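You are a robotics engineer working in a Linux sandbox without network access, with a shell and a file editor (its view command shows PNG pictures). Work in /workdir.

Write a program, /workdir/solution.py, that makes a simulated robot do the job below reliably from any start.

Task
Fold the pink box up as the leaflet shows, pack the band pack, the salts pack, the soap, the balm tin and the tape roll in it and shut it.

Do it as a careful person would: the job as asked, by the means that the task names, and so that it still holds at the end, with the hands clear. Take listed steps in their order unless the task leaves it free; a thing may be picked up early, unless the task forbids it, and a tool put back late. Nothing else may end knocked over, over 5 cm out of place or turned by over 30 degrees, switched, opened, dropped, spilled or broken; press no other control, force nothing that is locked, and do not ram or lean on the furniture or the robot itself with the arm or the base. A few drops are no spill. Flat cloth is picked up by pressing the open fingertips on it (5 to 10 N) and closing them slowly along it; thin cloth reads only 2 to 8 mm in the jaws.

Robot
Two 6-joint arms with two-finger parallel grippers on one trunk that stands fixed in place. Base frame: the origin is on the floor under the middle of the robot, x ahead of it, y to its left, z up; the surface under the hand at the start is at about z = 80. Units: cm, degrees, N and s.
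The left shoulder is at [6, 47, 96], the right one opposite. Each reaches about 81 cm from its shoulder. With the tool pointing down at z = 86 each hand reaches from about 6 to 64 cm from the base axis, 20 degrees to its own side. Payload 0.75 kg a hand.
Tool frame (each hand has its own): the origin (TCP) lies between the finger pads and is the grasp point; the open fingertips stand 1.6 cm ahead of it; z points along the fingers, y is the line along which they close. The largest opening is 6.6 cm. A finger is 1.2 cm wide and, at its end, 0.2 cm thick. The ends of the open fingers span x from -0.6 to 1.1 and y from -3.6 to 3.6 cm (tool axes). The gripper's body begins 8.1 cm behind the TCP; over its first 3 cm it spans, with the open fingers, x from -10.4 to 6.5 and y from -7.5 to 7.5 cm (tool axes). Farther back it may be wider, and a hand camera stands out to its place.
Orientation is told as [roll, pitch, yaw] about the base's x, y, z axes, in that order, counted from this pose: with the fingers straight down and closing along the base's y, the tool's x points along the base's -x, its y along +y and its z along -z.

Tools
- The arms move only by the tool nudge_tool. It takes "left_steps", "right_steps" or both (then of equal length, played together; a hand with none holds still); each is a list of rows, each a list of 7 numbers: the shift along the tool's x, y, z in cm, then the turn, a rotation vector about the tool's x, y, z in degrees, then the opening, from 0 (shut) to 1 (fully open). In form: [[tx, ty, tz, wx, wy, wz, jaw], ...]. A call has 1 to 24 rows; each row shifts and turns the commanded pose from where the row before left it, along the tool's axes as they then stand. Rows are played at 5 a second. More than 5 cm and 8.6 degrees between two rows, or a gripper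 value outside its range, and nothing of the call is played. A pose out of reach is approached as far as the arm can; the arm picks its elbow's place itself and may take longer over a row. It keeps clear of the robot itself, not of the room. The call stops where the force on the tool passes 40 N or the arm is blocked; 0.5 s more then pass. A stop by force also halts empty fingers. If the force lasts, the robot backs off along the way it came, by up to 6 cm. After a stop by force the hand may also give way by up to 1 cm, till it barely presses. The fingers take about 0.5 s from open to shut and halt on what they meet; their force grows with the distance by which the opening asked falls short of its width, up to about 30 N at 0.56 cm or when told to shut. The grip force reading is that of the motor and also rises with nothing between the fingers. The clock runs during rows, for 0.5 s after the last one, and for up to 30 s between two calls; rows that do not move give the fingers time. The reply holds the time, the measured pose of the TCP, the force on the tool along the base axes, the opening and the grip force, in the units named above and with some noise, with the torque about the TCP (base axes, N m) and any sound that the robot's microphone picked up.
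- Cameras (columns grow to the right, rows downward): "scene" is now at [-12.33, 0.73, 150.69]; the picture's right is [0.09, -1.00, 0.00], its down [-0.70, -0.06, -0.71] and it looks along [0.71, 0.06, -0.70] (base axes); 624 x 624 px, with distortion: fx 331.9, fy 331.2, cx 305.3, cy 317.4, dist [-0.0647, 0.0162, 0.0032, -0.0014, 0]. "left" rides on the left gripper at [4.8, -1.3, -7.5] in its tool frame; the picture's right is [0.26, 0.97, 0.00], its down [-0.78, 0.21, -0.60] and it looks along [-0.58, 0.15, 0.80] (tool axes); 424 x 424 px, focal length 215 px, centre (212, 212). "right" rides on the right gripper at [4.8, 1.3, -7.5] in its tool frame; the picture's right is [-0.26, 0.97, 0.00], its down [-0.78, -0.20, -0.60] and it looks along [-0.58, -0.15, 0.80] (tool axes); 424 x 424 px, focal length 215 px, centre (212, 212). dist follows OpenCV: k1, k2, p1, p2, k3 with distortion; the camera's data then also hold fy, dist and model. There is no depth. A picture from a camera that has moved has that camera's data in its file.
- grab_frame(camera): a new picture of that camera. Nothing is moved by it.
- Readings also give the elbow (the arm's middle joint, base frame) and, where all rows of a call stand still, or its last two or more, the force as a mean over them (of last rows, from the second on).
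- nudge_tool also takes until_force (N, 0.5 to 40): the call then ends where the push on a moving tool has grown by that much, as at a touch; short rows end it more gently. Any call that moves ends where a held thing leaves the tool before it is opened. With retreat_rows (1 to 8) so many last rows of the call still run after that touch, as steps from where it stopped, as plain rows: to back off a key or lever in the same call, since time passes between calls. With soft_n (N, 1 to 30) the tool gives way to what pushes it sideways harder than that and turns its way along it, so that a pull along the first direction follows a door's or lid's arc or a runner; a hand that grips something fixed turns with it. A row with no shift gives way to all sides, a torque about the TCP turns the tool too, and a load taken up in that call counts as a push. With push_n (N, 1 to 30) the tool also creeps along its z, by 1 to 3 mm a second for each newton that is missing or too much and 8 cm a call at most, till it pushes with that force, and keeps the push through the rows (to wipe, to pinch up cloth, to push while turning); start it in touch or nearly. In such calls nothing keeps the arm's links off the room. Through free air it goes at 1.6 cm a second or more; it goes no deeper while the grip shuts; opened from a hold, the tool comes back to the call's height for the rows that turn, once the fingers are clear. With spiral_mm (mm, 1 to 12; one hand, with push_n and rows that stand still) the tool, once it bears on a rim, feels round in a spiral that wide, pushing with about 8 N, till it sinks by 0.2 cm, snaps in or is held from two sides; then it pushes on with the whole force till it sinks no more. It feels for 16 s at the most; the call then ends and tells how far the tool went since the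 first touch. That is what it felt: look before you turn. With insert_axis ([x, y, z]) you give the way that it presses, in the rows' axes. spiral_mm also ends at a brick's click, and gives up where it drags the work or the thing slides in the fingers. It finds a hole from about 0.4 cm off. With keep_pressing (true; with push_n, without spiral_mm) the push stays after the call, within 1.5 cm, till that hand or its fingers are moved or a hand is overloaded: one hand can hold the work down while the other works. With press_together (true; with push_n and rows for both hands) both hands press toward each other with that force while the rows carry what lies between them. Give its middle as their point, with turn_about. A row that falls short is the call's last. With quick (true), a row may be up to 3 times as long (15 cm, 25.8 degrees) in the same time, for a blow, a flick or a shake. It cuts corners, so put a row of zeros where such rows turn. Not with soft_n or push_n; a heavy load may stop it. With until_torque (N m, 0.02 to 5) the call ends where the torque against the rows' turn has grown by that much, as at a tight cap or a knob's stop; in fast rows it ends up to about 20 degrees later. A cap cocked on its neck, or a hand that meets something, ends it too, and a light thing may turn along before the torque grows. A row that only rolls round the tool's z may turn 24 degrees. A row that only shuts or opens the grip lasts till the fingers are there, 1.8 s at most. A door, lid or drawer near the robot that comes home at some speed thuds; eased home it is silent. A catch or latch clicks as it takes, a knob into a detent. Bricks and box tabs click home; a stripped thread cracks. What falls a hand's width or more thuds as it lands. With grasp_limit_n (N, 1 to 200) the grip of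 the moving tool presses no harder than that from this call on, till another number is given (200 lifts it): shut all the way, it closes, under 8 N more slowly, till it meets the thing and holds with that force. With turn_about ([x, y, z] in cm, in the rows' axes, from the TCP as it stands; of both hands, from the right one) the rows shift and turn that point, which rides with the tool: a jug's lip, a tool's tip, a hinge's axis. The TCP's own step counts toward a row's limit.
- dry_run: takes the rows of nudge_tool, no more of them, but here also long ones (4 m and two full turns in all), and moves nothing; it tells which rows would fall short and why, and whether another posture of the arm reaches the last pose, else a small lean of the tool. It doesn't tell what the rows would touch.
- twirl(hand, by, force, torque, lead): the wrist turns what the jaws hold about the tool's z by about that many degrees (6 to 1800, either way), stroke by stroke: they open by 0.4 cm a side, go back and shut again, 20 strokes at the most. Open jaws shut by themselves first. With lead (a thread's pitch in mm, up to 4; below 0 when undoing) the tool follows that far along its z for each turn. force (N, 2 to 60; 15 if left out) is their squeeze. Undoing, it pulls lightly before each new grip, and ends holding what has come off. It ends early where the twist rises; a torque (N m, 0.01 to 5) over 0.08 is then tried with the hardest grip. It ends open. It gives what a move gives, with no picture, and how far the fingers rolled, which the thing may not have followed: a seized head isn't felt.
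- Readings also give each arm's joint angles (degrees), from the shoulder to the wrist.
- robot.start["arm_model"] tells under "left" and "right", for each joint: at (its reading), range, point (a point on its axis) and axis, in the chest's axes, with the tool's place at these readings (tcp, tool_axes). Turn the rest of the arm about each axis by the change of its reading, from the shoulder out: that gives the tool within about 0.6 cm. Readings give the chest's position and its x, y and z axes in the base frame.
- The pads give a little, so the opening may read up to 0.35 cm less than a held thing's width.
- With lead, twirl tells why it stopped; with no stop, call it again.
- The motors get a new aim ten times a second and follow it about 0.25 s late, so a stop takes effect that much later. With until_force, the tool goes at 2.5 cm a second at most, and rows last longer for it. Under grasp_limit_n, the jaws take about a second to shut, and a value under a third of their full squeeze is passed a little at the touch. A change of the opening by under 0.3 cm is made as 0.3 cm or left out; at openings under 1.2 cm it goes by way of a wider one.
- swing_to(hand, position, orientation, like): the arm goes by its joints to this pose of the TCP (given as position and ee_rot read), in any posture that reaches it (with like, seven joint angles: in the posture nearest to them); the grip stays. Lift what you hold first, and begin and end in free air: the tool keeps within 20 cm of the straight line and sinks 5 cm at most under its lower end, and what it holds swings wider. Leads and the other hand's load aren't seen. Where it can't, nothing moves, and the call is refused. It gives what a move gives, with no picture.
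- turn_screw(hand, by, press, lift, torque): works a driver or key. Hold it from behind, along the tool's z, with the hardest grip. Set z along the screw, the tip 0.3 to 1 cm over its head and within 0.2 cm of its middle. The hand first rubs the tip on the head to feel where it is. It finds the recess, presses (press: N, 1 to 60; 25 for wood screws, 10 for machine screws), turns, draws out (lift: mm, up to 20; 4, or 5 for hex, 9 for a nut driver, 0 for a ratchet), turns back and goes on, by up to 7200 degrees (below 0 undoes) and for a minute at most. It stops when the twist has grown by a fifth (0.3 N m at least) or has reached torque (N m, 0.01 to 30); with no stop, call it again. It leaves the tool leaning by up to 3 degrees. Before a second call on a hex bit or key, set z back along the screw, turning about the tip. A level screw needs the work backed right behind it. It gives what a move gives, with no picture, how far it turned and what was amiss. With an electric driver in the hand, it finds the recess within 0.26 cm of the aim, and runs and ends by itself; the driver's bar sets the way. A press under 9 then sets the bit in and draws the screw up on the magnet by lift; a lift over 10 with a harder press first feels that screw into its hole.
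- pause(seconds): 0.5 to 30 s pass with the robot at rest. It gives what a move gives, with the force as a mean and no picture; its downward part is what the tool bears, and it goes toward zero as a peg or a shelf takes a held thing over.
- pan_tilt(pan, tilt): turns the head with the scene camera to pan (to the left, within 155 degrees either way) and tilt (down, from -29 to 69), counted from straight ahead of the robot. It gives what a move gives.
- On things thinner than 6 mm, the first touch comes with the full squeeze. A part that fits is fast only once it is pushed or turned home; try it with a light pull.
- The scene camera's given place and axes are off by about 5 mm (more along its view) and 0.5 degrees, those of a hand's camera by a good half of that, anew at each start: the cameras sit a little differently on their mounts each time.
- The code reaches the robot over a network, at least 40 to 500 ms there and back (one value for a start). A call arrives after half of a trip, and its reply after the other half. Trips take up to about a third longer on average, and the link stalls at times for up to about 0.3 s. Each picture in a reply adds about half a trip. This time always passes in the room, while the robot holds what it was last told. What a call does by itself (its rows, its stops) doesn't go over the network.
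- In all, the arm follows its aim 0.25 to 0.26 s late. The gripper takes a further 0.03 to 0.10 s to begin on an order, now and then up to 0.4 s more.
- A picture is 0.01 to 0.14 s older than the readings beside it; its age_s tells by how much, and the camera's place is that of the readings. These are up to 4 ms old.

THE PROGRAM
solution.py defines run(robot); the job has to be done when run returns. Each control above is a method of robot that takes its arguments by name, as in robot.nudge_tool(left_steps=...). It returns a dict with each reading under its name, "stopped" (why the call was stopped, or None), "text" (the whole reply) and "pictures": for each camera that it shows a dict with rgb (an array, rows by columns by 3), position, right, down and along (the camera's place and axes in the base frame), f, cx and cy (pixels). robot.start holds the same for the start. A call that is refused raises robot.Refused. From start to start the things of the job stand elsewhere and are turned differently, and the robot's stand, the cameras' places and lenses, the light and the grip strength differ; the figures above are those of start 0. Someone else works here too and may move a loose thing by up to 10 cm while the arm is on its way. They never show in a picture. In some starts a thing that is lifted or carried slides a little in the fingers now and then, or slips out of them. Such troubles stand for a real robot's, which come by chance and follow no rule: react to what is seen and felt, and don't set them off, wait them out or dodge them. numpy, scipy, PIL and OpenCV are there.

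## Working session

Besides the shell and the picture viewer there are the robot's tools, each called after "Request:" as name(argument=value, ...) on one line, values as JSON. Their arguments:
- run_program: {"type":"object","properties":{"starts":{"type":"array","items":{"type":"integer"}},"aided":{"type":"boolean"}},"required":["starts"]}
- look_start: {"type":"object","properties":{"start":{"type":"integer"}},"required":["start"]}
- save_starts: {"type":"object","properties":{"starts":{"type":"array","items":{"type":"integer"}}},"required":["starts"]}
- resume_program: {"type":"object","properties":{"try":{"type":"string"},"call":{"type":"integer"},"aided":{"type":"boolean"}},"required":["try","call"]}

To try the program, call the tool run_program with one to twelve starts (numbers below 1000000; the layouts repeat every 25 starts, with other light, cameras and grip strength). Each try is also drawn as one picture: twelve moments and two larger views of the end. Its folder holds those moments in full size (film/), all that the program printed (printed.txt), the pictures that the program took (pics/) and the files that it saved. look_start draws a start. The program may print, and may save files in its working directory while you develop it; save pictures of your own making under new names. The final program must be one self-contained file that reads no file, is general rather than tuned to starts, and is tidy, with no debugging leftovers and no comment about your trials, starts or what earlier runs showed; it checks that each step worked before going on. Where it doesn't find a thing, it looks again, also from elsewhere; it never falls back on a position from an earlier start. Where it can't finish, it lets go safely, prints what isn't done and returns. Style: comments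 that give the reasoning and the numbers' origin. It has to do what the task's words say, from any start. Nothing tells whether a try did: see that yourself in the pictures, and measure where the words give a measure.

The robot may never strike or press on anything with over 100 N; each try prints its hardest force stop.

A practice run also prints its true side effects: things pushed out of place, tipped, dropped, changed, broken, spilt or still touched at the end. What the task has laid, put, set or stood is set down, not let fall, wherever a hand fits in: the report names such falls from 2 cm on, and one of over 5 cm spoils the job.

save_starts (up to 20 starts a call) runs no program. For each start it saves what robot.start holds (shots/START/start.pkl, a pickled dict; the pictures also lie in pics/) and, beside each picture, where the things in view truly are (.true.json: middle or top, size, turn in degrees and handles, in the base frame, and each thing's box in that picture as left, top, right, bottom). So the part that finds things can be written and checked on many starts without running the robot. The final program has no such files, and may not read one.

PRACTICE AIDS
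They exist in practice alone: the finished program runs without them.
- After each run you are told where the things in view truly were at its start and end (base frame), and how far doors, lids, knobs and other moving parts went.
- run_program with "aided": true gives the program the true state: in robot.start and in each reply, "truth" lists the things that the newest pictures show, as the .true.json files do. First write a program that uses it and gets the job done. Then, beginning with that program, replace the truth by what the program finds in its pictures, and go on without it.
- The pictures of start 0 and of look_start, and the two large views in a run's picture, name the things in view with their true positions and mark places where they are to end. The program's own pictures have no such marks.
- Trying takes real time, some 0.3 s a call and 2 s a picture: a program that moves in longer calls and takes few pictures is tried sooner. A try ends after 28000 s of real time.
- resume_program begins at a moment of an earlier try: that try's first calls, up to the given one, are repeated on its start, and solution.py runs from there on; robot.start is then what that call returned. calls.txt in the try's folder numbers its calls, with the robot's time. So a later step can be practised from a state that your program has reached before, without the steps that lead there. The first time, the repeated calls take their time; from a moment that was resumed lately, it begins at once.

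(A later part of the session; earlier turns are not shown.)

```bash
cd /workdir && cat src/55_pack.py src/57_lid.py src/58_main.py src/60_run.py src/dev_job.py src/x20.py src/dbg.py; cat sec.sh mk.sh
```

```text
    # ------------------------------------------------------------ packing

    def search(self, good):
        """Look for a thing with the head, and then with each hand from above the bench."""
        self.left.travel(Pose(self.box.at(-2, 10, 16), self.box.R @ DOWN, OPEN), CLEAR)
        if good.find(self.view()):
            return
        for arm, y in ((self.left, 6), (self.right, -14), (self.right, -28)):
            for x in (32, 44):
                arm.travel(Pose([x, y, TABLE + 16], DOWN, OPEN), TABLE + 16)
                seen = good.find(self.view(arm))
                if seen or x == 44 and arm is self.right:
                    self.right.travel(PARKED, TABLE + 16)
                if seen:
                    return
            self.left.travel(Pose(self.box.at(-2, 10, 16), self.box.R @ DOWN, OPEN), CLEAR)
        raise Trouble("the %s is nowhere to be seen" % good.name)

    @staticmethod
    def way_to_hold(arm, good, place, steepest, skew):
        """Side and least lean with which the arm gets at a thing, and also at a place for it.

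        The hand may be turned toward the shoulder by skew; the jaws then turn the thing square.
        """
        home = bearing(arm.chain.shoulder - good.p)
        off = 0.0 if good.round else wrap(good.yaw - home, 180)
        side = home + off - np.clip(off, -skew, skew)
        for lean in range(0, steepest + 1, 5):
            for s in (side, side + 180)[:2 if lean == 0 else 1]:
                poses = good.held(good.p, s, lean), good.held(*place, lean)
                if all(arm.ease([pose.but(3 * Z), pose], elbow=33) > 0 for pose in poses):
                    return s, lean
        return None

    def pick(self, arm, good, side, lean):
        """Take a thing up, unless it is not where it was last seen."""
        pose = good.held(good.p, side, lean, OPEN)
        arm.travel(pose.but(-6.5 * pose.R[:, 2]), CLEAR)
        before, yaw = good.p, good.yaw
        if not good.find(self.view(arm), within=14):
            good.p = None
            return False
        turned = 0.0 if good.round else wrap(good.yaw - yaw, 180)
        self.trace("found %s %s %.0f m%.2f side %.0f lean %d" % (good.name, good.p, good.yaw, good.misfit, side, lean), arm)
        if np.linalg.norm((good.p - before)[:2]) > 3 or abs(turned) > 15:
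            return False
        pose = good.held(good.p, side + turned, lean, min(OPEN, good.size[1] + 1.8))
        arm.move(pose.but(-3.2 * pose.R[:, 2]), speed=8)
        arm.settle(0.15, 2)
        if arm.move(pose, speed=5):
            # Far out, the arm may sink a centimetre past its aim.
            arm.settle(0.35, 3, free=False)
            self.trace("around", arm)
            arm.move(pose.but(gap=0), rest=6, grasp_limit_n=GENTLE)
            self.trace("gripped", arm)
            if self.holds(arm, good):
                return True
        arm.grip(pose.gap)
        arm.move(arm.goal.but(-7 * pose.R[:, 2]))
        return False

    @staticmethod
    def holds(arm, good):
        return abs(arm.width - good.size[1] + 0.1) < 0.55 and arm.reply[arm.name + "_finger_force"] > 2.5

    def put(self, arm, good, p, side, lean):
        """Set down what the hand holds. It is pushed a millimetre home, so that it cannot drop."""
        pose = good.held(p, side, lean)
        if not (arm.move(pose.but(CARRY * Z), pose.but(1.2 * Z), speed=8, carrying=True) and self.holds(arm, good)):
            raise Trouble("the %s slipped out" % good.name)
        arm.settle(0.2, 1, free=False)
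        arm.move(pose.but(-0.1 * Z), speed=4, rest=2)
        self.trace("down", arm)
        arm.move(arm.goal.but(gap=good.size[1] + 0.8), rest=2)
        arm.move(arm.goal.but(-3.5 * pose.R[:, 2]), arm.goal.but(-8.5 * pose.R[:, 2]))
        arm.grip(OPEN)
        good.p, good.yaw = p, side

    def is_in(self, good):
        """Whether a thing lies in the box, clear of where the wings and the flap will come."""
        if good.p is None:
            return False
        corners = (good.corners(good.size) @ turn(Z, good.yaw).T + good.p - self.box.p) @ self.box.R
        return np.abs(corners[:, 0]).max() < 9.7 and -6.3 < corners[:, 1].min() and corners[:, 1].max() < 7.6

    def stow(self, good, lean):
        """Carry what the left hand holds to its slot."""
        arm = self.left
        # A flatter hand would meet the near wall, so the thing may come down on an edge first.
        upright = min(lean, 25 if good.slot[0] < -5 else 30)

        def slot():
            return self.box.at(*good.slot, CARD + good.size[0] / 2 * sin(lean - upright)), self.box.yaw + 180

        arm.travel(good.held(*slot(), upright).but((CARRY + 2) * Z), TABLE + CARRY + 1, 18, True)
        self.look(arm)
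        self.put(arm, good, *slot(), upright)
        if not good.find(self.view(arm), within=4):
            good.p = None
        self.trace("packed %s %s" % (self.is_in(good), good.p is not None and (good.p - self.box.p) @ self.box.R))

    def pack(self, good):
        """What the left hand cannot reach, the right one brings to the bench before the box."""
        left, right = self.left, self.right
        for _ in range(8):
            if good.p is None:
                self.search(good)
            if self.is_in(good):
                return
            slot, spot = (self.box.at(*good.slot, CARD), self.box.yaw + 180), (self.handover, -110.0)
            choices = [(left, slot, 30, 0), (right, spot, 35, 0), (left, slot, 40, 22), (right, spot, 45, 22)]
            if self.handover[1] > self.box.at(0, FRONT_Y)[1] - 6:
                del choices[1]      # there is little room between the tray and the box
            for arm, *choice in choices:
                way = self.way_to_hold(arm, good, *choice)
                if way:
                    break
            else:
                raise Trouble("the %s is out of reach" % good.name)
            if arm is left:
                if self.pick(left, good, *way):
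                    self.stow(good, way[1])
                continue
            left.travel(Pose(self.box.at(-2, 6, 16), self.box.R @ DOWN, OPEN), CLEAR)
            if self.pick(right, good, *way):
                right.travel(good.held(*spot, way[1]).but(CARRY * Z), TABLE + CARRY, 18, True)
                self.put(right, good, *spot, way[1])
            right.travel(PARKED, TABLE + 14)
        raise Trouble("the %s could not be packed" % good.name)

    def pack_all(self):
        self.goods = make_goods()
        self.left.travel(Pose(self.box.at(-2, 10, 16), self.box.R @ DOWN, OPEN), CLEAR)
        view = self.view()
        for good in self.goods:
            if not good.find(view):
                self.search(good)
            self.trace("seen %s %s %.0f" % (good.name, good.p, good.yaw))
        places = np.array([good.p for good in self.goods])
        if self.handover is None:
            # The tray ends within 7 cm of the goods' middles.
            y = min(max(2, places[:, 1].max() + 11), self.box.at(0, FRONT_Y)[1] - 5)
            self.handover = vec(max(36, places[:, 0].min() + 2), y, TABLE)
        for good in self.goods:
            self.pack(good)

    # ------------------------------------------------------------ shutting

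    def chock(self, y, z):
        """The right hand's open fingertips, as a stop before the front wall."""
        for lean in (40, 44, 48, 52):
            # The gripper's body sinks as the hand leans.
            pose = Pose(self.box.at(LID_GRASP, FRONT_Y, 2.8 + 0.12 * (lean - 40)),
                        self.box.R @ turn(Z, 90) @ turn(Y, -lean) @ DOWN, OPEN)
            if self.right.ease([pose]) > 2:
                break
        return pose.but(self.box.R @ vec(0, y, z))

    def look_at_lid(self, hinges, behind=12):
        high = LidPoses.corner(self.box.angle["back"], self.box.angle["lid"])[1] + 13
        self.left.travel(LidPoses(self.box).section.pose(behind, max(15, high), 0, OPEN), CLEAR)
        self.look(self.left, hinges)
        return self.box.angle["back"], self.box.angle["lid"]

    def raise_back(self):
        """Swing the lid up by its flap, along the arc that bends the back wall's crease.

        A fresh crease is stiff till it yields, and soft from then on, so the one that yields
        first takes the whole bend. An arc 2 mm too tight would buckle the lid's crease, while
        one too wide just lifts the box's back a little, and the goods' weight bends the right one.
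        """
        arm, at, flap = self.left, LidPoses(self.box), self.box.angle["flap"]
        back, lid = self.box.angle["back"], self.box.angle["lid"]
        arm.travel(at.holding(back, lid, flap, 4.0, 6.5), CLEAR)
        arm.move(at.holding(back, lid, flap, 4.0), speed=6)
        arm.settle(0.3, 2)
        arm.move(at.holding(back, lid, flap), rest=3, grasp_limit_n=12)
        self.trace("flap held")
        arc = [(6, 6), (12, 10)] + [(b, 10) for b in range(20, 71, 10)]
        path = [at.holding(b, l, flap).but(self.box.R @ vec(0, 1 - b / 70, np.interp(b, (0, 20, 70), (0, 1.1, 0.6))))
                for b, l in [(back, lid)] + arc if b >= back]
        if arm.move(*path, speed=5):
            arm.wait(8)
            self.trace("back up")
            arm.move(*[at.holding(b, l, flap).but(0.4 * Z) for b, l in ((58, 6), (48, 3), (40, 0))], speed=8)
        arm.grip(4.0)
        arm.move(arm.goal.but(-5 * arm.goal.R[:, 2]))
        self.box.angle.update(back=28, lid=0)

    def push_over(self):
        """Push the back wall up and the lid down, tuck the flap in and press the lid home."""
        arm, at = self.left, LidPoses(self.box)
        back, lid = self.box.angle["back"], self.box.angle["lid"]

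        def behind(b, l, **place):
            return at.pushing(b, l, max(-70, b + l - 160), **place)

        way = [behind(back, lid, inset=-5, off=2.5), behind(back, lid, inset=2.1, off=1.2)]
        arm.travel(way[0], TABLE + 20)
        arm.move(way[1], speed=8)
        arm.settle(0.3, 2)
        # The back wall goes first: its crease is the softer, and the push has more leverage on it.
        # The flap's edge swings out between the jaws, and passes only if the push is near its crease.
        for b, l, inset in ((40, 10, 2.0), (60, 12, 2.0), (76, 16, 2.1), (82, 30, 2.6), (86, 42, 3.2)):
            if b + l > back + lid:
                done = arm.move(behind(b, l, inset=inset), speed=7)
                self.trace("over %d" % (b + l))
                if not done or np.linalg.norm(arm.pose().tip - arm.goal.tip) > 1.5:
                    arm.move(*way[::-1], speed=7)
                    raise Trouble("the lid jams on its way")
                way.append(arm.goal)
        self.right.move(self.chock(-4, 1.2))
        self.right.travel(PARKED, TABLE + 6)
        # To pass the front wall the flap must be bent in by 98 degrees. That is done while the
        # lid is steep, with both fingertips sliding toward the crease, so that the light box
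        # is pushed down and not away. Beyond 100 degrees the pinch holds by friction alone.
        high = max(0.0, arm.pose().tip[2] - arm.goal.tip[2])
        done = arm.move(*[at.tucking(*step) for step in (
            (38, self.box.angle["flap"] - 8, 3.3, 3.1), (39, 75, 3.2, 3.0), (41, 90, 3.05, 2.8),
            (44, 105, 2.9, 2.55), (48, 118, 2.75, 2.4), (58, 118, 2.75, 2.4), (68, 118, 2.75, 2.4),
            (77, 114, 2.75, 2.4))], speed=3, rest=2)
        self.trace("tucked")
        # A flap or wing that has landed on a wall keeps the hand from getting down.
        if not done or arm.pose().tip[2] > arm.goal.tip[2] + high + 0.8:
            arm.move(at.pushing(90, 70, 10, 5.5, 2.75), *way[::-1], speed=6)
            raise Trouble("the flap does not go in")
        arm.move(at.pushing(90, 82, 12, 4.0, 2.75), at.pushing(90, 88, -8, 5.5, 2.75), speed=2)
        self.trace("down")
        self.press_lid(10)
        arm.move(arm.goal.but(14 * Z))

    def press_lid(self, seconds):
        """Held for a while, the creases lose some of the spring that the flap's friction has to bear."""
        arm = self.left
        home = LidPoses(self.box).pushing(90, 90, -10, 5.5, 2.75)
        arm.move(home, speed=2)
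        arm.move(home.but(press=4), rest=3)
        arm.wait(seconds)
        self.trace("pressed")
        arm.move(home.but(1.5 * Z), home.but(5 * Z, gap=OPEN), speed=3)

    def close_lid(self):
        right = self.right
        anywhere = {"back": (0, 75), "lid": (-15, 66), "flap": (10, 110)}
        self.look_at_lid(anywhere if self.box.angle["back"] > 10 else {"flap": (10, 110)})
        right.travel(self.chock(-5, 6.2), TABLE + 9)
        self.look(right)
        right.move(self.chock(-1.8, 0))
        right.settle(0.2, 2)
        right.move(self.chock(-0.3, 0), speed=3)
        back, lid = self.look_at_lid({})
        if back < 18:
            self.raise_back()
            back, lid = self.look_at_lid({"back": (0, 50), "lid": (-6, 50)})
        if back < 12:
            raise Trouble("the back wall does not stay up")
        self.push_over()
        # The rim of the open box looks much like a shut lid, but the goods give it away.
        views = self.view(), self.view(self.left)
        if any(good.find(view, within=5) for good in self.goods for view in views):
            raise Trouble("the lid has sprung open again")
        self.box.angle.update(back=90, lid=90, flap=88)

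    def shut(self):
        if self.box.angle["back"] < 82:
            self.close_lid()
        for least in (176.5, 172):
            if sum(self.look_at_lid({"lid": (60, 95)}, -2)) > least:
                return
            self.left.travel(LidPoses(self.box).pushing(90, self.box.angle["lid"], -10, 5.5, 2.75, 2.0), CLEAR)
            self.press_lid(28)
        raise Trouble("the lid does not stay down")

    # ------------------------------------------------------------ the whole job

    def let_go(self):
        """Open both hands where they are, and draw them clear."""
        for arm in (self.right, self.left):
            try:
                if arm.goal.tip[2] < TABLE + 22:
                    slack = arm.goal.but(0.5 * Z, gap=min(OPEN, arm.width + 1.5), press=0.0, squeeze=0.0)
                    arm.move(slack, speed=3, rest=2)
                    arm.move(slack.but(-7 * slack.R[:, 2]), speed=6)
                arm.grip(OPEN)
                if arm is self.right:
                    arm.travel(PARKED, TABLE + 14)
            except (Trouble, self.robot.Refused) as trouble:
                print("Letting go: %s." % trouble)

    def bring(self, x, y):
        """Set the box square at a place, unless it is there. That also rights its near side."""
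        for attempt in range(2):
            off = max(abs(self.box.p[0] - x) / 1.2, abs(self.box.p[1] - y) / 1.5, abs(self.box.yaw) / 4)
            if off > 1 or attempt == 0 and self.box.angle["side-"] < 84 and not self.locked:
                self.place(x, y, 0)

    def first_side(self, x, y):
        """The near side goes first, as it makes a handle to move the blank by."""
        tilts = range(-3, 58, 10)
        section = self.across("side-", *self.grasp_for("side-", tilts))
        # The strokes shove the blank some 3 cm away from the robot.
        if self.left.ease([section.pinning(4.5, t, 6, 0) for t in tilts]) < 0 or self.box.p[0] < x - 3:
            self.drag(x, y, self.box.yaw)
        self.fold("side-", 86, 150, 10)

    def steps(self, x, y):
        """The job in the leaflet's order: what is to be done, where the box has to be, and how.

        Far panels are in reach only with the box at x = 39.5. Near ones have to lie on the
        bench, which is sure to reach as near as the blank did. The box is kept to the left
        while its front wall lies flat by the tray, and then comes within the right arm's reach.
        """
        far, near, left, right = 39.5, np.clip(x, 39.5, 44.5), max(22, y + 1.5), max(22, y - 9.5)
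        return [
            ("fold up the near side", None, lambda: self.first_side(near, left)),
            ("fold up the far side", (far, left), lambda: self.fold("side+", 86, 150, 10)),
            ("fold in the far ears", (far, left), lambda: [self.fold_ear(e + " ear+", 62) for e in ("front", "back")]),
            ("fold in the near ears", (near, left), lambda: [self.fold_ear(e + " ear-", 62) for e in ("front", "back")]),
            ("crease the front wall's top", (far, left), lambda: self.fold("inner", 68, 160)),
            ("fold up the front wall", (far, left), lambda: (self.fold("front", 38, 88), self.straighten("side+"))),
            ("roll the front wall over", (far, right), self.roll_front),
            ("square the far back ear", (far, right), lambda: self.fold_ear("back ear+", 86)),
            ("fold up the far wing", (far, right), lambda: self.fold("wing+", 93, 172, 8)),
            ("fold up the flap", (far, right), lambda: self.fold("flap", 58, 125, 3)),
            ("square the near back ear", (46.5, right), lambda: self.fold_ear("back ear-", 86)),
            ("fold up the near wing", (46.5, right), lambda: self.fold("wing-", 93, 172, 8)),
            ("pack the goods", (far + 0.5, right), self.pack_all),
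            ("shut the lid", None, self.shut)]

    def persist(self, what, place, action):
        """Do a step, and begin it anew if it goes wrong."""
        for _ in range(7):
            try:
                if place:
                    self.bring(*place)
                action()
                return True
            except (Trouble, self.robot.Refused) as trouble:
                print("Trying to %s: %s." % (what, trouble))
                self.let_go()
        return False


def run(robot):
    job = Job(robot)
    undone = ["fold, pack and shut the box"]
    try:
        job.find_box()
        steps = job.steps(*job.box.p[:2])
        undone = [what for what, _, _ in steps]
        for step in steps:
            if not job.persist(*step):
                break
            undone.pop(0)
    except (Trouble, robot.Refused) as trouble:
        print("Giving up: %s." % trouble)
    print("Not done: %s." % "; ".join(undone) if undone else "The box is folded, packed and shut.")
class Counted:
    def __init__(s, robot, n=0): s._r = robot; s.n = n; s.start = robot.start; s.Refused = robot.Refused; s.last = robot.start
    def __getattr__(s, k):
        f = getattr(s._r, k)
        def g(**kw):
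            r = f(**kw); s.n += 1; s.last = r
            if r.get('stopped'): print('   STOP', s.n, r['stopped'][:110])
            for l in r['text'].split('\n'):
                if re.search('click|thud|sound|heard|crack|microphone', l) and not l.startswith('truth'): print('   SOUND', s.n, l[:150])
            if 'out of reach' in r['text']: print('   REACH', s.n)
            return r
        return g
def packpic(p): return dict(p, rgb=cv2.imencode('.png', p['rgb'])[1])
import sys
KEEP = ('adrift', 'sights', 'stand', 'clicks', 'command', 'q_command', 'learnt', 'twist', 'offset', 'mount', 'q')
class Dev(Job):
    def __init__(s, robot):
        super().__init__(Counted(robot)); s.ims = []; s.log = []; s.moves = []; s.verbose = False
        for a in (s.left, s.right):
            def mv(*p, _a=a, _m=a.move, **k):
                q0, was = _a.q, _a.adrift
                r = _m(*p, **k)
                s.moves.append(dict(arm=_a.name, n=s.robot.n, by=sys._getframe(1).f_code.co_name, qc=_a.q_command, q=_a.q, q0=q0, want=_a.solve(_a.goal, _a.q)[0], learnt=_a.learnt.copy(), band=_a.band(_a.q), press=_a.goal.press, k=k, ok=r, adrift=was or _a.adrift, err=_a.pose().tip - _a.goal.tip, F=_a.reply[_a.name + '_force']))
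                if s.verbose: s.trace('mv%d P%.0f lead%s' % (s.robot.n, _a.goal.press, np.degrees(_a.q_command - _a.q).round(1)), _a)
                return r
            a.move = mv
            def fc(_a=a, _f=a.find_command):
                _f(); print('   sync', _a.name[0])
            a.find_command = fc
    def save(s, label):
        st = dict(n=s.robot.n, extra={k: getattr(s, k) for k in ('home', 'head', 'locked', 'handover') if hasattr(s, k)}, goods=[(g.p, g.yaw) for g in getattr(s, 'goods', [])], box=(s.box.p, s.box.R, s.box.angle), arms=[(dict({k: getattr(a, k) for k in KEEP}, body_at=a.body.at), vars(a.goal), a.reply['text'] and {k: v for k, v in a.reply.items() if k != 'pictures'}) for a in (s.left, s.right)])
        pickle.dump(st, open('state_%s.pkl' % label, 'wb')); print('== saved', label, 'call', s.robot.n, 't', s.left.reply['time_s'])
    def load(s):
        import glob
        def far(f):
            try:
                r = max((a[2] for a in pickle.load(open(f, 'rb'))['arms']), key=lambda r: r['time_s'])
                return abs(r['time_s'] - s.robot.start['time_s']) / 20 + sum(np.abs(np.subtract(r[k], s.robot.start[k])).sum() for k in ('left_position', 'right_position'))
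            except Exception: return 1e9
        f = min(glob.glob('/workdir/runs/*/state_*.pkl'), key=far); st = pickle.load(open(f, 'rb')); print('loaded', f, far(f))
        vars(s).update(st.get('extra', {})); s.robot.n = st['n']; s.box = Box(0, 0, 0); s.box.p, s.box.R, s.box.angle = st['box']
        for a, (d, g, reply) in zip((s.left, s.right), st['arms']):
            a.take(reply); vars(a).update(d); a.goal = Pose(**g); a.body.at = d.get('body_at', a.body.at)
        label = f.split('state_')[1][:-4]
        if label == 'packed':
            s.goods = make_goods()
            for g in s.goods: g.p = s.box.at(*g.slot, CARD)
        return label
    def view(s, arm=None):
        v = super().view(arm); r = s.robot.last
        v.raw = r['pictures'][arm.name if arm else 'scene']; v.tr = true_angles(r); v.tb = true_box(r)
        v.cal = (arm.pose().R @ arm.read_R.T, v.pivot - arm.read_p, arm.mount) if arm else s.head
        if arm and hasattr(s, 'goods'): s.ims.append(draw(v, None, 1.0, str(s.robot.n)))
        return v
    def looked(s, arm, scene, close, box, hinges, good):
        tr, tb = dict(scene.tr, **close.tr), scene.tb or close.tb
        s.log.append(dict(n=s.robot.n, pic=packpic(close.raw), scene=packpic(scene.raw), known=tr, reply={k: x for k, x in arm.reply.items() if k != 'pictures'}, arm=arm.name, cal=close.cal, head=scene.cal, spreads=(scene.spread, close.spread), p=s.box.p, R=s.box.R, before=dict(s.box.angle), tb=tb, hinges=hinges))
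        print('look' if good else 'BADLOOK', s.robot.n, arm.name[0], 's%d/%d h%d/%d' % (scene.found, scene.shown, close.found, close.shown), 'box', box.p[:2].round(1), '%.1f' % box.yaw, '(%s)' % (tb and (box.p[:2] - tb[0][:2]).round(1)),
              ' '.join('%s=%.0f' % (h, box.angle[h]) for h in list(hinges)[::-1 if len(hinges) > 1 and 'back ear' not in list(hinges)[-1] or len(hinges) == 2 else 1]), '| ERR' * bool(tr), brief({h: box.angle[h] - a for h, a in tr.items()}, 6))
        s.ims.append(draw(close, box, 1.0, str(s.robot.n)))
    def snap(s, cam='scene'):
        r = s.robot.grab_frame(camera=cam); pic = r['pictures'][cam]; im = pic['rgb'][..., ::-1].copy()
        if cam == 'scene':
            u = np.clip(View(pic).project(s.box.at(0, 4, 3)).astype(int), 106, 624 - 106)
            im = cv2.resize(im[u[1] - 106:u[1] + 106, u[0] - 106:u[0] + 106], None, fx=2, fy=2, interpolation=cv2.INTER_CUBIC)
        s.ims.append(im); print('snap', true_box(r), brief(true_angles(r)))
    def trace(s, text, arm=None):
        arm = arm or s.left; r = arm.reply; p, g = arm.pose(), arm.goal
        print('  ', text, 'err', (s.box.R.T @ (p.tip - g.tip)).round(1), 'w%.1f/%.1f' % (arm.width, g.gap), 'gf', r[arm.name + '_finger_force'], 'F', np.round(r[arm.name + '_force']).astype(int), (true_box(r) or [[0]])[0][:2], brief({k: v for k, v in true_angles(r).items() if abs(v - s.box.angle[k]) > 2}, 0))
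        if text.startswith(('over', 'tucked', 'wall up', '240')) and (r['stopped'] or np.linalg.norm(p.tip - g.tip) > 1.3): s.snap(); s.snap('left'); s.snap('right'); cv2.imwrite('jam_%d.png' % s.robot.n, np.hstack(s.ims[-3:]))
    def end(s, n=4):
        ims = s.ims[-12:]
        while len(ims) % n: ims.append(ims[0] * 0)
        if ims: cv2.imwrite('sheet.png', np.vstack([np.hstack(ims[i:i + n]) for i in range(0, len(ims), n)]))
        pickle.dump(s.log, open('log.pkl', 'wb')); pickle.dump(s.moves, open('moves.pkl', 'wb'))
        print(' ' * 2500)
def run(robot):
    J = Dev(robot)
    try: script(J)
    except Exception:
        import traceback; print(traceback.format_exc()[-900:])
    finally: J.end()
STEPS = ['side-', 'side+', 'ears+', 'ears-', 'inner', 'front', 'roll', 'be+', 'wing+', 'flap', 'be-', 'wing-', 'packed', 'shut']
def script(J):
    first = 0
    if J.robot.start['time_s'] > 1: first = STEPS.index(J.load()) + 1
    else:
        J.find_box(); J.home = J.box.p[:2].copy()
    for label, step in list(zip(STEPS, J.steps(*J.home)))[first:STEPS.index(TO) + 1]:
        if not J.persist(*step):
            print('FAILED', label); J.snap(); return
        J.save(label)
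    J.snap(); print('DONE')
import pickle, time
np.set_printoptions(precision=2, suppress=True, linewidth=220)
def draw(view, box, k=1.5, text=''):
    im = cv2.resize(view.rgb[..., ::-1].copy(), None, fx=k, fy=k, interpolation=cv2.INTER_CUBIC)
    if box is not None:
        e = Edges(view, box)
        if len(e.uv):
            v, known = e.response(np.array([-1., 0, 1]))
            for uv, c, val, kn in zip(e.uv, e.crease, v.max(1), known[:, 1]):
                col = (128, 128, 128) if not kn else (0, 0, 255) if val < .3 else (255, 100, 0) if c else (0, 200, 0)
                cv2.circle(im, tuple(int(round(x * 8)) for x in (uv + .5) * k - .5), 12, col, -1, cv2.LINE_AA, 3)
    for i, t in enumerate(text.split('\n')):
        cv2.putText(im, t, (3, 14 + 15 * i), 0, .45, (0, 0, 0), 3); cv2.putText(im, t, (3, 14 + 15 * i), 0, .45, (0, 255, 255), 1)
    return im
TRUE = {'left side': 'side-', 'right side': 'side+', 'left front ear': 'front ear-', 'right front ear': 'front ear+', 'left back ear': 'back ear-', 'right back ear': 'back ear+',
        'front wall': 'front', 'wall top': 'top', 'inner wall': 'inner', 'back wall': 'back', 'lid': 'lid', 'lid flap': 'flap', 'left lid wing': 'wing-', 'right lid wing': 'wing+'}
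def true_angles(reply):
    return {TRUE[d['name'][9:]]: d['now'] for d in reply.get('truth', []) if d['name'][9:] in TRUE and d['name'].startswith('pink box')}
def true_box(reply):
    for d in reply.get('truth', []):
        if d['name'] == 'pink box': return d['centre'], d['yaw'], d['tilt']
def brief(a, least=1.5): return ' '.join('%s=%.0f' % (k.replace(' ear', 'E'), v) for k, v in a.items() if abs(v) >= least)
# sec.sh run_start fromlabel nlines
sed -n "/saved $2 /,\$p" /workdir/runs/$1/printed.txt | grep -v '^ *$' | sed -E 's/ +/ /g; s/\| ERR/E/; s/stopped in //; s/the force on the tool passed its limit at//; s/\(the readings.*//; s/; the commanded.*//; s/ (top|inner)=(-?[0-9]|8[3-9]|9[0-6])\b//g' | cut -c1-150 | sed -n "2,$3p"
cd /workdir; cat src/[0-5]*.py src/dbg.py src/dev_job.py src/$1.py > solution.py; echo "TO = '${2:-shut}'" >> solution.py; python3 -m py_compile solution.py
```

```bash
cd /workdir && for s in 100 101 103 104 105 106 108 109 111 118 123 124; do echo "== $s"; sh sec.sh 081_start$s front 16 | awk '/saved roll/{exit} {print}' | grep -v -E '^snap|SOUND|sync|upright|top pressed' | head -11; done
```

```text
== 100
look 353 l s170/201 h72/86 box [39.4 31.5] 3.0 ([0. 0.2]) side-=79 E frontE+=-10
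look 361 l s206/213 h52/77 box [39.6 23.3] 1.1 ([0.1 0.2]) side-=88 E frontE-=-7
look 364 l s257/277 h41/47 box [39.8 23.3] 1.6 ([0.3 0.2]) front=48 side+=90 side-=81 E frontE-=-7 frontE+=-9
look 369 r s222/231 h62/79 box [39.7 23.2] 1.3 ([0.2 0.1]) E frontE-=-7 frontE+=-9
look 372 r s223/234 h45/64 box [39.6 23.2] 0.9 ([0.1 0.1]) E frontE-=-6 frontE+=-9
 wall up err [ 0.5 -0.1 -0.7] w2.9/2.9 gf 3.2 F [ -9 -18 5] [39.5, 23.1] frontE-=102 front=87 side-=89 frontE+=90
 half over err [ 0.5 -0. 0.3] w2.9/2.8 gf 3.4 F [ 1 -5 17] [39.5, 23.1] frontE-=97 top=97 front=88 side-=92 frontE+=91
 straddled err [-0.1 -0.1 -0.1] w5.1/5.1 gf 0.0 F [ 3 -2 6] [39.5, 23.2] frontE-=96 frontE+=90 top=97 front=89 inner=11 side-=92
 240 err [-0. -0.1 0. ] w3.9/4.0 gf 0.1 F [-3 1 8] [39.5, 23.0] frontE-=90 frontE+=90 front=89 top=98 inner=56 side-=92
 squeezed 14 err [0.1 0.2 0.1] w1.5/2.0 gf 10.7 F [-10 9 4] [39.5, 23.0] frontE+=90 front=90 inner=101 top=79 frontE-=90 side-=92
 squeezed 14 err [0.1 0.2 0.1] w1.5/2.0 gf 10.7 F [-10 9 4] [39.5, 23.0] frontE+=90 front=90 inner=101 top=79 frontE-=90 side-=92
== 101
look 346 l s155/186 h70/93 box [40.2 32.4] -0.0 ([0.4 0.2]) side-=85 E front=-7
look 354 l s185/210 h64/88 box [39.7 22.1] 0.8 ([0.4 0.3]) side-=90 E frontE-=-7 front=-7
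look 357 l s269/286 h59/79 box [39.8 22.1] 1.0 ([0.5 0.3]) front=45 side+=85 side-=85 E
look 362 r s213/238 h67/88 box [39.7 22.2] 0.6 ([0.3 0.4]) E frontE-=-7
look 366 r s227/254 h38/58 box [39.7 22.1] 0.7 ([0.3 0.3]) E frontE-=-7
 wall up err [ 0. -0.3 -1. ] w3.0/2.9 gf 5.9 F [ -6 -18 7] [39.4, 21.8] frontE-=99 top=98 side+=90 front=82 side-=90 frontE+=108
 half over err [-0. -0.2 0.4] w2.9/2.8 gf 9.0 F [ -2 -12 20] [39.4, 21.9] frontE-=101 top=97 side+=91 front=83 side-=90 frontE+=110
 straddled err [-0. 0.1 0.4] w5.1/5.1 gf 1.5 F [ 6 -5 18] [39.4, 22.1] frontE-=101 frontE+=110 side+=92 front=84 side-=91
 STOP 381 row 11 (left hand):  48 N 
 240 err [0. 0. 0.] w3.5/4.0 gf 0.0 F [-3 3 4] [40.4, 21.5] frontE-=89 frontE+=109 side+=92 front=83 side-=91
Trying to roll the front wall over: the inner wall would not come down.
== 103
look 352 l s153/194 h68/86 box [40.5 40.2] -1.3 ([ 0. -0.]) side-=81 E front=-9
look 360 l s149/195 h66/86 box [39.7 26.7] 0.5 ([ 0.2 -0.1]) side-=89 E frontE-=-12 front=-8
look 363 l s261/277 h48/70 box [39.8 26.8] 0.7 ([ 0.3 -0. ]) front=43 side+=80 side-=88 E frontE-=-12
look 368 r s213/225 h72/101 box [39.8 26.8] 0.5 ([ 0.3 -0. ]) E frontE-=-12
look 371 r s232/241 h43/56 box [39.8 26.8] 0.4 ([0.3 0. ]) E frontE-=-12
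 wall up err [ 0.2 -0.3 -0.1] w3.0/2.9 gf 2.5 F [-13 -28 4] [39.5, 27.0] frontE-=96 side+=86 top=78 front=91 frontE+=104
 STOP 376 row 4 (right hand): the held thing left the tool
 half over err [0.1 0. 0.3] w2.8/2.8 gf 2.6 F [ 4 4 10] [39.5, 27.3] frontE-=91 side+=92 top=99 front=91 frontE+=95
 straddled err [0.1 0.1 0.2] w5.1/5.1 gf 0.0 F [2 0 3] [39.5, 27.3] frontE-=90 frontE+=90 side+=92 top=99 front=90
 240 err [0.2 0.2 0.8] w4.0/4.0 gf 0.1 F [-1 1 13] [39.6, 27.1] frontE-=90 frontE+=90 side+=91 top=99 front=90 inner=49
 squeezed 14 err [0.9 0.4 1.3] w2.8/2.0 gf 30.7 F [-5 4 7] [40.2, 26.4] frontE+=90 side+=90 inner=60 front=90 top=97 frontE-=90
== 104
look 340 l s167/185 h59/75 box [40.1 32. ] 2.1 ([-0.1 0.1]) side-=85 E frontE+=-10
look 347 l s191/202 h46/73 box [39.6 22.7] 1.4 ([-0.1 0.1]) side-=91 E frontE-=-7
look 350 l s260/278 h46/55 box [39.6 22.7] 1.2 ([-0.1 0.1]) front=47 side+=90 side-=90 E frontE-=-7 frontE+=-10
 STOP 352 row 3 (left hand):  40 N 
look 355 r s201/217 h68/79 box [39.7 22.7] 1.5 ([-0. 0.1]) E frontE-=-7 frontE+=-10
look 358 r s217/232 h71/76 box [39.5 22.6] 1.1 ([-0.2 0. ]) E frontE-=-7 frontE+=-10
 wall up err [-0.3 -0. -0.6] w2.9/2.9 gf 1.4 F [ -5 -14 4] [40.0, 24.1] frontE-=94 backE+=74 top=105 front=61 frontE+=89
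 half over err [-0.1 0.2 0.8] w2.9/2.8 gf 7.8 F [-1 -1 18] [40.1, 24.3] frontE-=93 backE+=74 top=105 front=60 frontE+=89
 straddled err [-0. 0.1 1.1] w5.2/5.1 gf 2.5 F [-1 1 25] [40.1, 24.3] frontE-=94 frontE+=89 top=98 inner=12 front=60 backE+=74
 STOP 373 row 12 (left hand):  52 N 
 240 err [0. 0. 0.] w3.7/4.0 gf 0.1 F [-6 4 2] [40.9, 23.8] frontE-=94 frontE+=89 inner=22 front=61 backE+=74
== 105
look 358 l s171/175 h71/88 box [38.2 31.4] -1.3 ([-0. -0.1]) side-=85 E frontE+=-10
look 366 l s197/211 h68/100 box [39.7 22.8] 0.8 ([-0. -0.1]) side-=92 E frontE-=-7 frontE+=-10
look 369 l s282/300 h59/77 box [39.8 22.9] 1.2 ([ 0.1 -0. ]) front=38 side+=91 side-=91 E frontE+=-10
look 374 r s218/241 h76/98 box [40. 22.9] 1.6 ([0.3 0. ]) E frontE-=-7 frontE+=-10
look 377 r s245/260 h35/38 box [39.7 22.8] 0.9 ([ 0. -0.1]) E frontE-=-7 frontE+=-10
 wall up err [ 0.3 0.1 -0.5] w3.1/2.9 gf 6.5 F [-11 -24 9] [39.9, 23.9] frontE-=106 backE+=71 top=102 front=68 frontE+=106
 half over err [0.4 0.2 0.8] w3.1/2.8 gf 6.5 F [ -2 -12 20] [39.9, 23.9] frontE-=102 backE+=71 top=101 front=68 frontE+=102
 straddled err [-0. 0.2 0.8] w5.2/5.1 gf 1.8 F [ 0 1 17] [39.9, 24.1] frontE-=100 frontE+=99 inner=14 front=69 backE+=71
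 STOP 392 row 12 (left hand):  42 N 
 240 err [0. 0. 0.] w4.0/4.0 gf 0.1 F [-6 4 4] [40.9, 23.4] frontE-=98 frontE+=96 top=70 inner=48 front=71 backE+=71
Trying to roll the front wall over: the inner wall would not come down.
== 106
look 328 l s185/205 h69/88 box [39. 25.] -0.8 ([-0.2 0. ]) side-=83 E frontE+=-6
look 336 l s197/204 h64/88 box [39.9 22.4] 0.5 ([-0.2 0.1]) side-=90 E frontE-=-7 frontE+=-6
look 339 l s299/316 h52/70 box [40.1 22.4] 0.9 ([-0. 0.1]) front=37 side+=89 side-=88 E frontE+=-6
look 344 r s234/249 h75/84 box [40.1 22.5] 1.0 ([0. 0.2]) E frontE-=-7 frontE+=-7
look 348 r s252/262 h49/54 box [39.9 22.4] 0.5 ([-0.2 0.1]) E frontE-=-7 frontE+=-7
 wall up err [ 0.3 0.1 -0.6] w2.9/2.9 gf 5.3 F [ -9 -21 6] [40.1, 22.4] frontE-=98 top=98 front=79 frontE+=100
 STOP 353 row 4 (right hand): the held thing left the tool
 half over err [0.1 0. 0.8] w2.9/2.8 gf 2.1 F [ 4 0 15] [40.1, 23.1] frontE-=89 top=101 front=71 frontE+=89
 straddled err [-0. 0. 0.9] w5.2/5.1 gf 1.8 F [ 1 -1 11] [40.1, 23.1] frontE-=89 frontE+=89 top=98 front=71
 STOP 363 row 12 (left hand):  48 N 
 240 err [0. 0. 0.] w3.8/4.0 gf 0.1 F [-4 2 1] [40.5, 22.9] frontE-=89 frontE+=89 front=72 inner=26
== 108
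look 364 l s179/186 h74/91 box [39. 27.1] -1.9 ([-0.1 -0.2]) side-=82 E frontE+=-7
look 372 l s197/205 h62/88 box [39.5 21.9] 0.3 ([-0.1 -0.2]) side-=91 E frontE-=-11 frontE+=-7
look 375 l s301/320 h43/63 box [39.7 22. ] 0.8 ([ 0.1 -0.1]) front=35 side+=90 side-=88 E frontE+=-7
look 380 r s242/262 h81/101 box [39.8 22. ] 0.8 ([ 0.2 -0.1]) E frontE-=-11 frontE+=-7
look 383 r s258/274 h33/38 box [39.7 22. ] 0.6 ([ 0.1 -0.1]) E frontE-=-11 frontE+=-7
 wall up err [ 0.3 0.1 -0.5] w2.8/2.9 gf 1.3 F [ -8 -20 4] [39.7, 22.6] frontE-=90 front=90 frontE+=90
 half over err [0.3 0.1 0.4] w2.8/2.8 gf 4.3 F [-2 -6 16] [39.7, 22.6] frontE-=90 top=99 front=90 inner=12 frontE+=90
 straddled err [ 0.2 -0.1 -0.4] w5.1/5.1 gf 0.3 F [ 3 -2 4] [39.7, 22.7] frontE-=90 frontE+=90 top=99 front=90 inner=13
 240 err [ 0. -0.2 0.3] w4.0/4.0 gf 0.3 F [-2 0 13] [39.9, 22.3] frontE-=90 frontE+=90 front=90 top=98 inner=53
 squeezed 14 err [ 0.1 -0. 0.2] w1.5/2.0 gf 9.5 F [-10 8 4] [39.9, 22.2] frontE+=90 inner=101 front=90 top=80 frontE-=90
 squeezed 14 err [ 0.1 -0. 0.2] w1.5/2.0 gf 9.5 F [-10 8 4] [39.9, 22.2] frontE+=90 inner=101 front=90 top=80 frontE-=90
== 109
look 297 l s164/203 h67/95 box [40. 33.2] -1.3 ([0.5 0.2]) side-=80 E frontE+=-9
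look 305 l s181/186 h64/90 box [39.5 21.9] 0.4 ([0.4 0.1]) side-=90 E frontE-=-6 frontE+=-9
look 308 l s265/275 h39/53 box [39.4 21.9] 1.1 ([0.3 0.1]) front=49 side+=84 side-=90 E frontE+=-9
look 313 r s208/221 h67/80 box [39.5 21.9] 0.5 ([0.4 0.1]) E frontE-=-6 frontE+=-9
look 316 r s219/231 h70/82 box [39.4 21.8] 0.2 ([0.3 0. ]) E frontE-=-6 frontE+=-9
 wall up err [ 0.1 -0.2 -0.6] w2.8/2.9 gf 3.0 F [-10 -23 7] [39.1, 21.8] frontE-=93 backE+=72 side+=89 side-=89 front=91 frontE+=94
 half over err [ 0.1 -0.1 0.3] w2.9/2.8 gf 3.0 F [ -5 -15 17] [39.2, 21.8] frontE-=92 backE+=72 side+=90 top=99 front=91 inner=10 frontE+=92
 straddled err [-0. 0.1 -0.3] w5.1/5.1 gf 0.1 F [ 2 -2 4] [39.2, 21.9] frontE-=90 frontE+=90 side+=91 top=99 inner=12 front=90 backE+=72
 240 err [ 0.1 0.3 -0. ] w4.1/4.0 gf 3.2 F [ 5 -2 15] [39.3, 21.7] frontE-=90 frontE+=90 side+=91 inner=48 front=90 top=99 backE+=72
 squeezed 14 err [ 0.3 -0.1 0.4] w1.8/2.0 gf 16.1 F [-10 5 4] [39.2, 21.1] frontE+=91 side+=90 inner=105 front=91 top=69 frontE-=91 backE+=72
 squeezed 14 err [ 0.3 -0.1 0.4] w1.8/2.0 gf 16.1 F [-10 5 4] [39.2, 21.1] frontE+=91 side+=90 inner=105 front=91 top=69 frontE-=91 backE+=72
== 111
look 320 l s171/183 h69/91 box [38.4 25.1] -2.4 ([-0. -0.4]) side-=84 E
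look 327 l s184/199 h76/86 box [39.2 22.2] -0.1 ([-0.1 -0.4]) side-=91 E 
look 330 l s271/282 h53/69 box [39.3 22.2] 0.0 ([-0. -0.4]) front=43 side+=88 side-=88 E 
look 335 r s216/236 h71/89 box [39.4 22.3] 0.1 ([ 0.1 -0.3]) E 
look 339 r s225/237 h27/42 box [39.2 22.2] -0.2 ([-0.1 -0.4]) E 
 wall up err [ 0.3 0. -0.9] w2.9/2.9 gf 2.8 F [ -6 -17 3] [39.3, 22.6] frontE-=89 front=83 frontE+=102
 STOP 345 row 4 (right hand): the held thing left the tool
 half over err [ 0.1 -0.3 0.5] w2.8/2.8 gf 3.1 F [ -4 -14 15] [39.3, 22.8] frontE-=89 top=98 front=75 frontE+=89
 straddled err [0.1 0.1 0.6] w5.1/5.1 gf 0.5 F [ 3 -2 11] [39.3, 22.8] frontE-=90 frontE+=89 front=76 inner=10
 240 err [-0.1 -0. 0.3] w4.0/4.0 gf 1.4 F [ 2 -2 8] [39.0, 22.2] frontE-=90 frontE+=90 front=88 inner=57
 squeezed 14 err [ 0.7 -0.5 1.2] w1.1/2.0 gf 28.5 F [-11 7 6] [40.0, 21.7] frontE+=90 front=90 inner=110 top=70 frontE-=90
== 118
look 359 l s154/185 h72/88 box [39.5 26.3] -0.9 ([-0.3 -0.2]) side-=83 E frontE+=-12
look 367 l s181/210 h60/87 box [39.8 23. ] 0.9 ([-0.3 -0.2]) side-=88 E
look 370 l s269/280 h41/48 box [39.8 23. ] 0.9 ([-0.3 -0.2]) front=47 side+=87 side-=86 E frontE+=-12
look 375 r s216/226 h63/73 box [39.8 23. ] 0.9 ([-0.3 -0.2]) E frontE+=-12
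look 378 r s226/234 h71/73 box [39.8 23. ] 0.7 ([-0.3 -0.2]) E frontE+=-11
 wall up err [ 0.4 -0.2 -0.7] w2.8/2.9 gf 3.2 F [ -9 -23 5] [40.1, 23.3] frontE-=104 side-=91 front=91 frontE+=93
 half over err [ 0.4 -0.1 0.3] w2.8/2.8 gf 4.4 F [ 2 -4 19] [40.1, 23.3] frontE-=90 top=99 side-=90 front=90 frontE+=90
 straddled err [-0.1 0.1 -0.3] w5.1/5.1 gf 0.0 F [ 3 -2 5] [40.1, 23.5] frontE-=90 frontE+=90 side+=90 top=99 side-=90 inner=11 front=90
 STOP 391 row 6 (right hand): the held thing left the tool
 240 err [-0.2 0.1 0. ] w3.9/4.0 gf 0.0 F [ 0 -1 9] [40.3, 23.3] frontE+=90 frontE-=90 side+=90 inner=55 top=98 front=90 side-=90
 squeezed 14 err [0.1 0.1 0.2] w1.4/2.0 gf 5.5 F [-11 8 4] [40.2, 23.0] frontE+=90 side+=90 inner=99 front=90 top=81 frontE-=90 side-=90
== 123
look 320 l s187/191 h72/87 box [39.5 26.2] 1.7 ([ 0.2 -0.2]) side-=83 E frontE+=-11
look 328 l s197/206 h58/80 box [39.5 22.9] 0.9 ([ 0.2 -0.2]) side-=91 E frontE-=-9
look 331 l s279/288 h44/57 box [39.5 22.9] 1.2 ([ 0.2 -0.2]) front=44 side+=86 side-=88 E frontE-=-9 frontE+=-11
look 336 r s211/220 h69/82 box [39.6 23. ] 1.2 ([ 0.3 -0.1]) E frontE-=-9 frontE+=-11
look 339 r s232/237 h31/49 box [39.5 22.9] 0.9 ([ 0.2 -0.2]) E frontE-=-9 frontE+=-11
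 wall up err [ 0.3 -0.3 -0.6] w2.8/2.9 gf 1.2 F [ -8 -19 5] [39.3, 23.1] frontE-=90 side+=90 front=90 frontE+=90
 half over err [ 0.3 -0.2 0.3] w2.9/2.8 gf 3.5 F [ -4 -15 16] [39.3, 23.1] frontE-=90 top=99 side+=90 front=90 inner=12 frontE+=90
 straddled err [-0. 0. -0.2] w5.1/5.1 gf 0.0 F [ 2 -1 2] [39.3, 23.2] frontE-=90 frontE+=90 side+=90 top=99 front=90 inner=12
 240 err [0.1 0.3 0. ] w4.0/4.0 gf 1.9 F [ 1 -1 8] [39.4, 23.0] frontE-=90 frontE+=90 side+=90 front=90 top=99 inner=48
 squeezed 14 err [ 0.1 -0.1 0.4] w1.4/2.0 gf 12.8 F [-8 5 4] [39.3, 22.6] frontE+=90 side+=90 inner=106 front=90 frontE-=90
 squeezed 14 err [ 0.1 -0.1 0.4] w1.4/2.0 gf 12.8 F [-8 5 4] [39.3, 22.6] frontE+=90 side+=90 inner=106 front=90 frontE-=90
== 124
look 317 l s157/198 h65/82 box [38.9 25.7] -1.2 ([ 0.2 -0. ]) side-=81 E front=-10 top=10 frontE+=-10
look 325 l s163/197 h67/90 box [39.6 22.1] 0.6 ([ 0.2 -0. ]) side-=89 E frontE-=-7 front=-10
look 328 l s266/278 h45/63 box [39.6 22.1] 0.7 ([ 0.2 -0. ]) front=47 side+=88 side-=89 E frontE-=-7 frontE+=-9
look 333 r s206/219 h84/94 box [39.5 22.1] 0.4 ([0.1 0. ]) E frontE+=-9 frontE-=-7
look 336 r s217/232 h85/97 box [39.5 22. ] 0.4 ([ 0.1 -0.1]) E frontE-=-7 frontE+=-9
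 wall up err [0.4 0.3 1.2] w3.0/2.9 gf 1.2 F [-11 -24 7] [39.5, 22.3] frontE-=91 front=91 frontE+=91
 half over err [0.9 0.3 2.5] w2.7/2.8 gf 0.1 F [ 1 -7 21] [39.5, 22.4] front=91
 straddled err [ 0.1 -0.2 0.1] w5.1/5.1 gf 0.4 F [2 0 6] [39.5, 22.5] top=97 front=90
 240 err [ 0.3 -0.1 -0. ] w4.0/4.0 gf 0.2 F [ 3 -2 9] [39.8, 22.4] top=98 inner=56 front=90
 squeezed 14 err [0.2 0. 0.1] w1.5/2.0 gf 11.0 F [-10 9 4] [39.5, 22.1] inner=100 front=90 top=80
 squeezed 14 err [0.2 0. 0.1] w1.5/2.0 gf 11.0 F [-10 9 4] [39.5, 22.1] inner=100 front=90 top=80
```

```bash
cd /workdir; ls runs | tail -30 | tr '\n' ' '; ls runs/081_start105
```

```text
079_start112 079_start113 079_start118 079_start121 079_start123 079_start124 080_start100 080_start101 080_start103 080_start104 080_start105 080_start106 080_start108 080_start109 080_start111 080_start118 080_start123 080_start124 081_start100 081_start101 081_start103 081_start104 081_start105 081_start106 081_start108 081_start109 081_start111 081_start118 081_start123 081_start124 calls.txt
film
film.png
jam_395.png
jam_423.png
jam_436.png
jam_475.png
jam_574.png
jam_632.png
jam_692.png
log.pkl
moves.pkl
pics
printed.txt
sheet.png
solution.py
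state_ears+.pkl
state_ears-.pkl
state_front.pkl
state_inner.pkl
state_side+.pkl
state_side-.pkl
```

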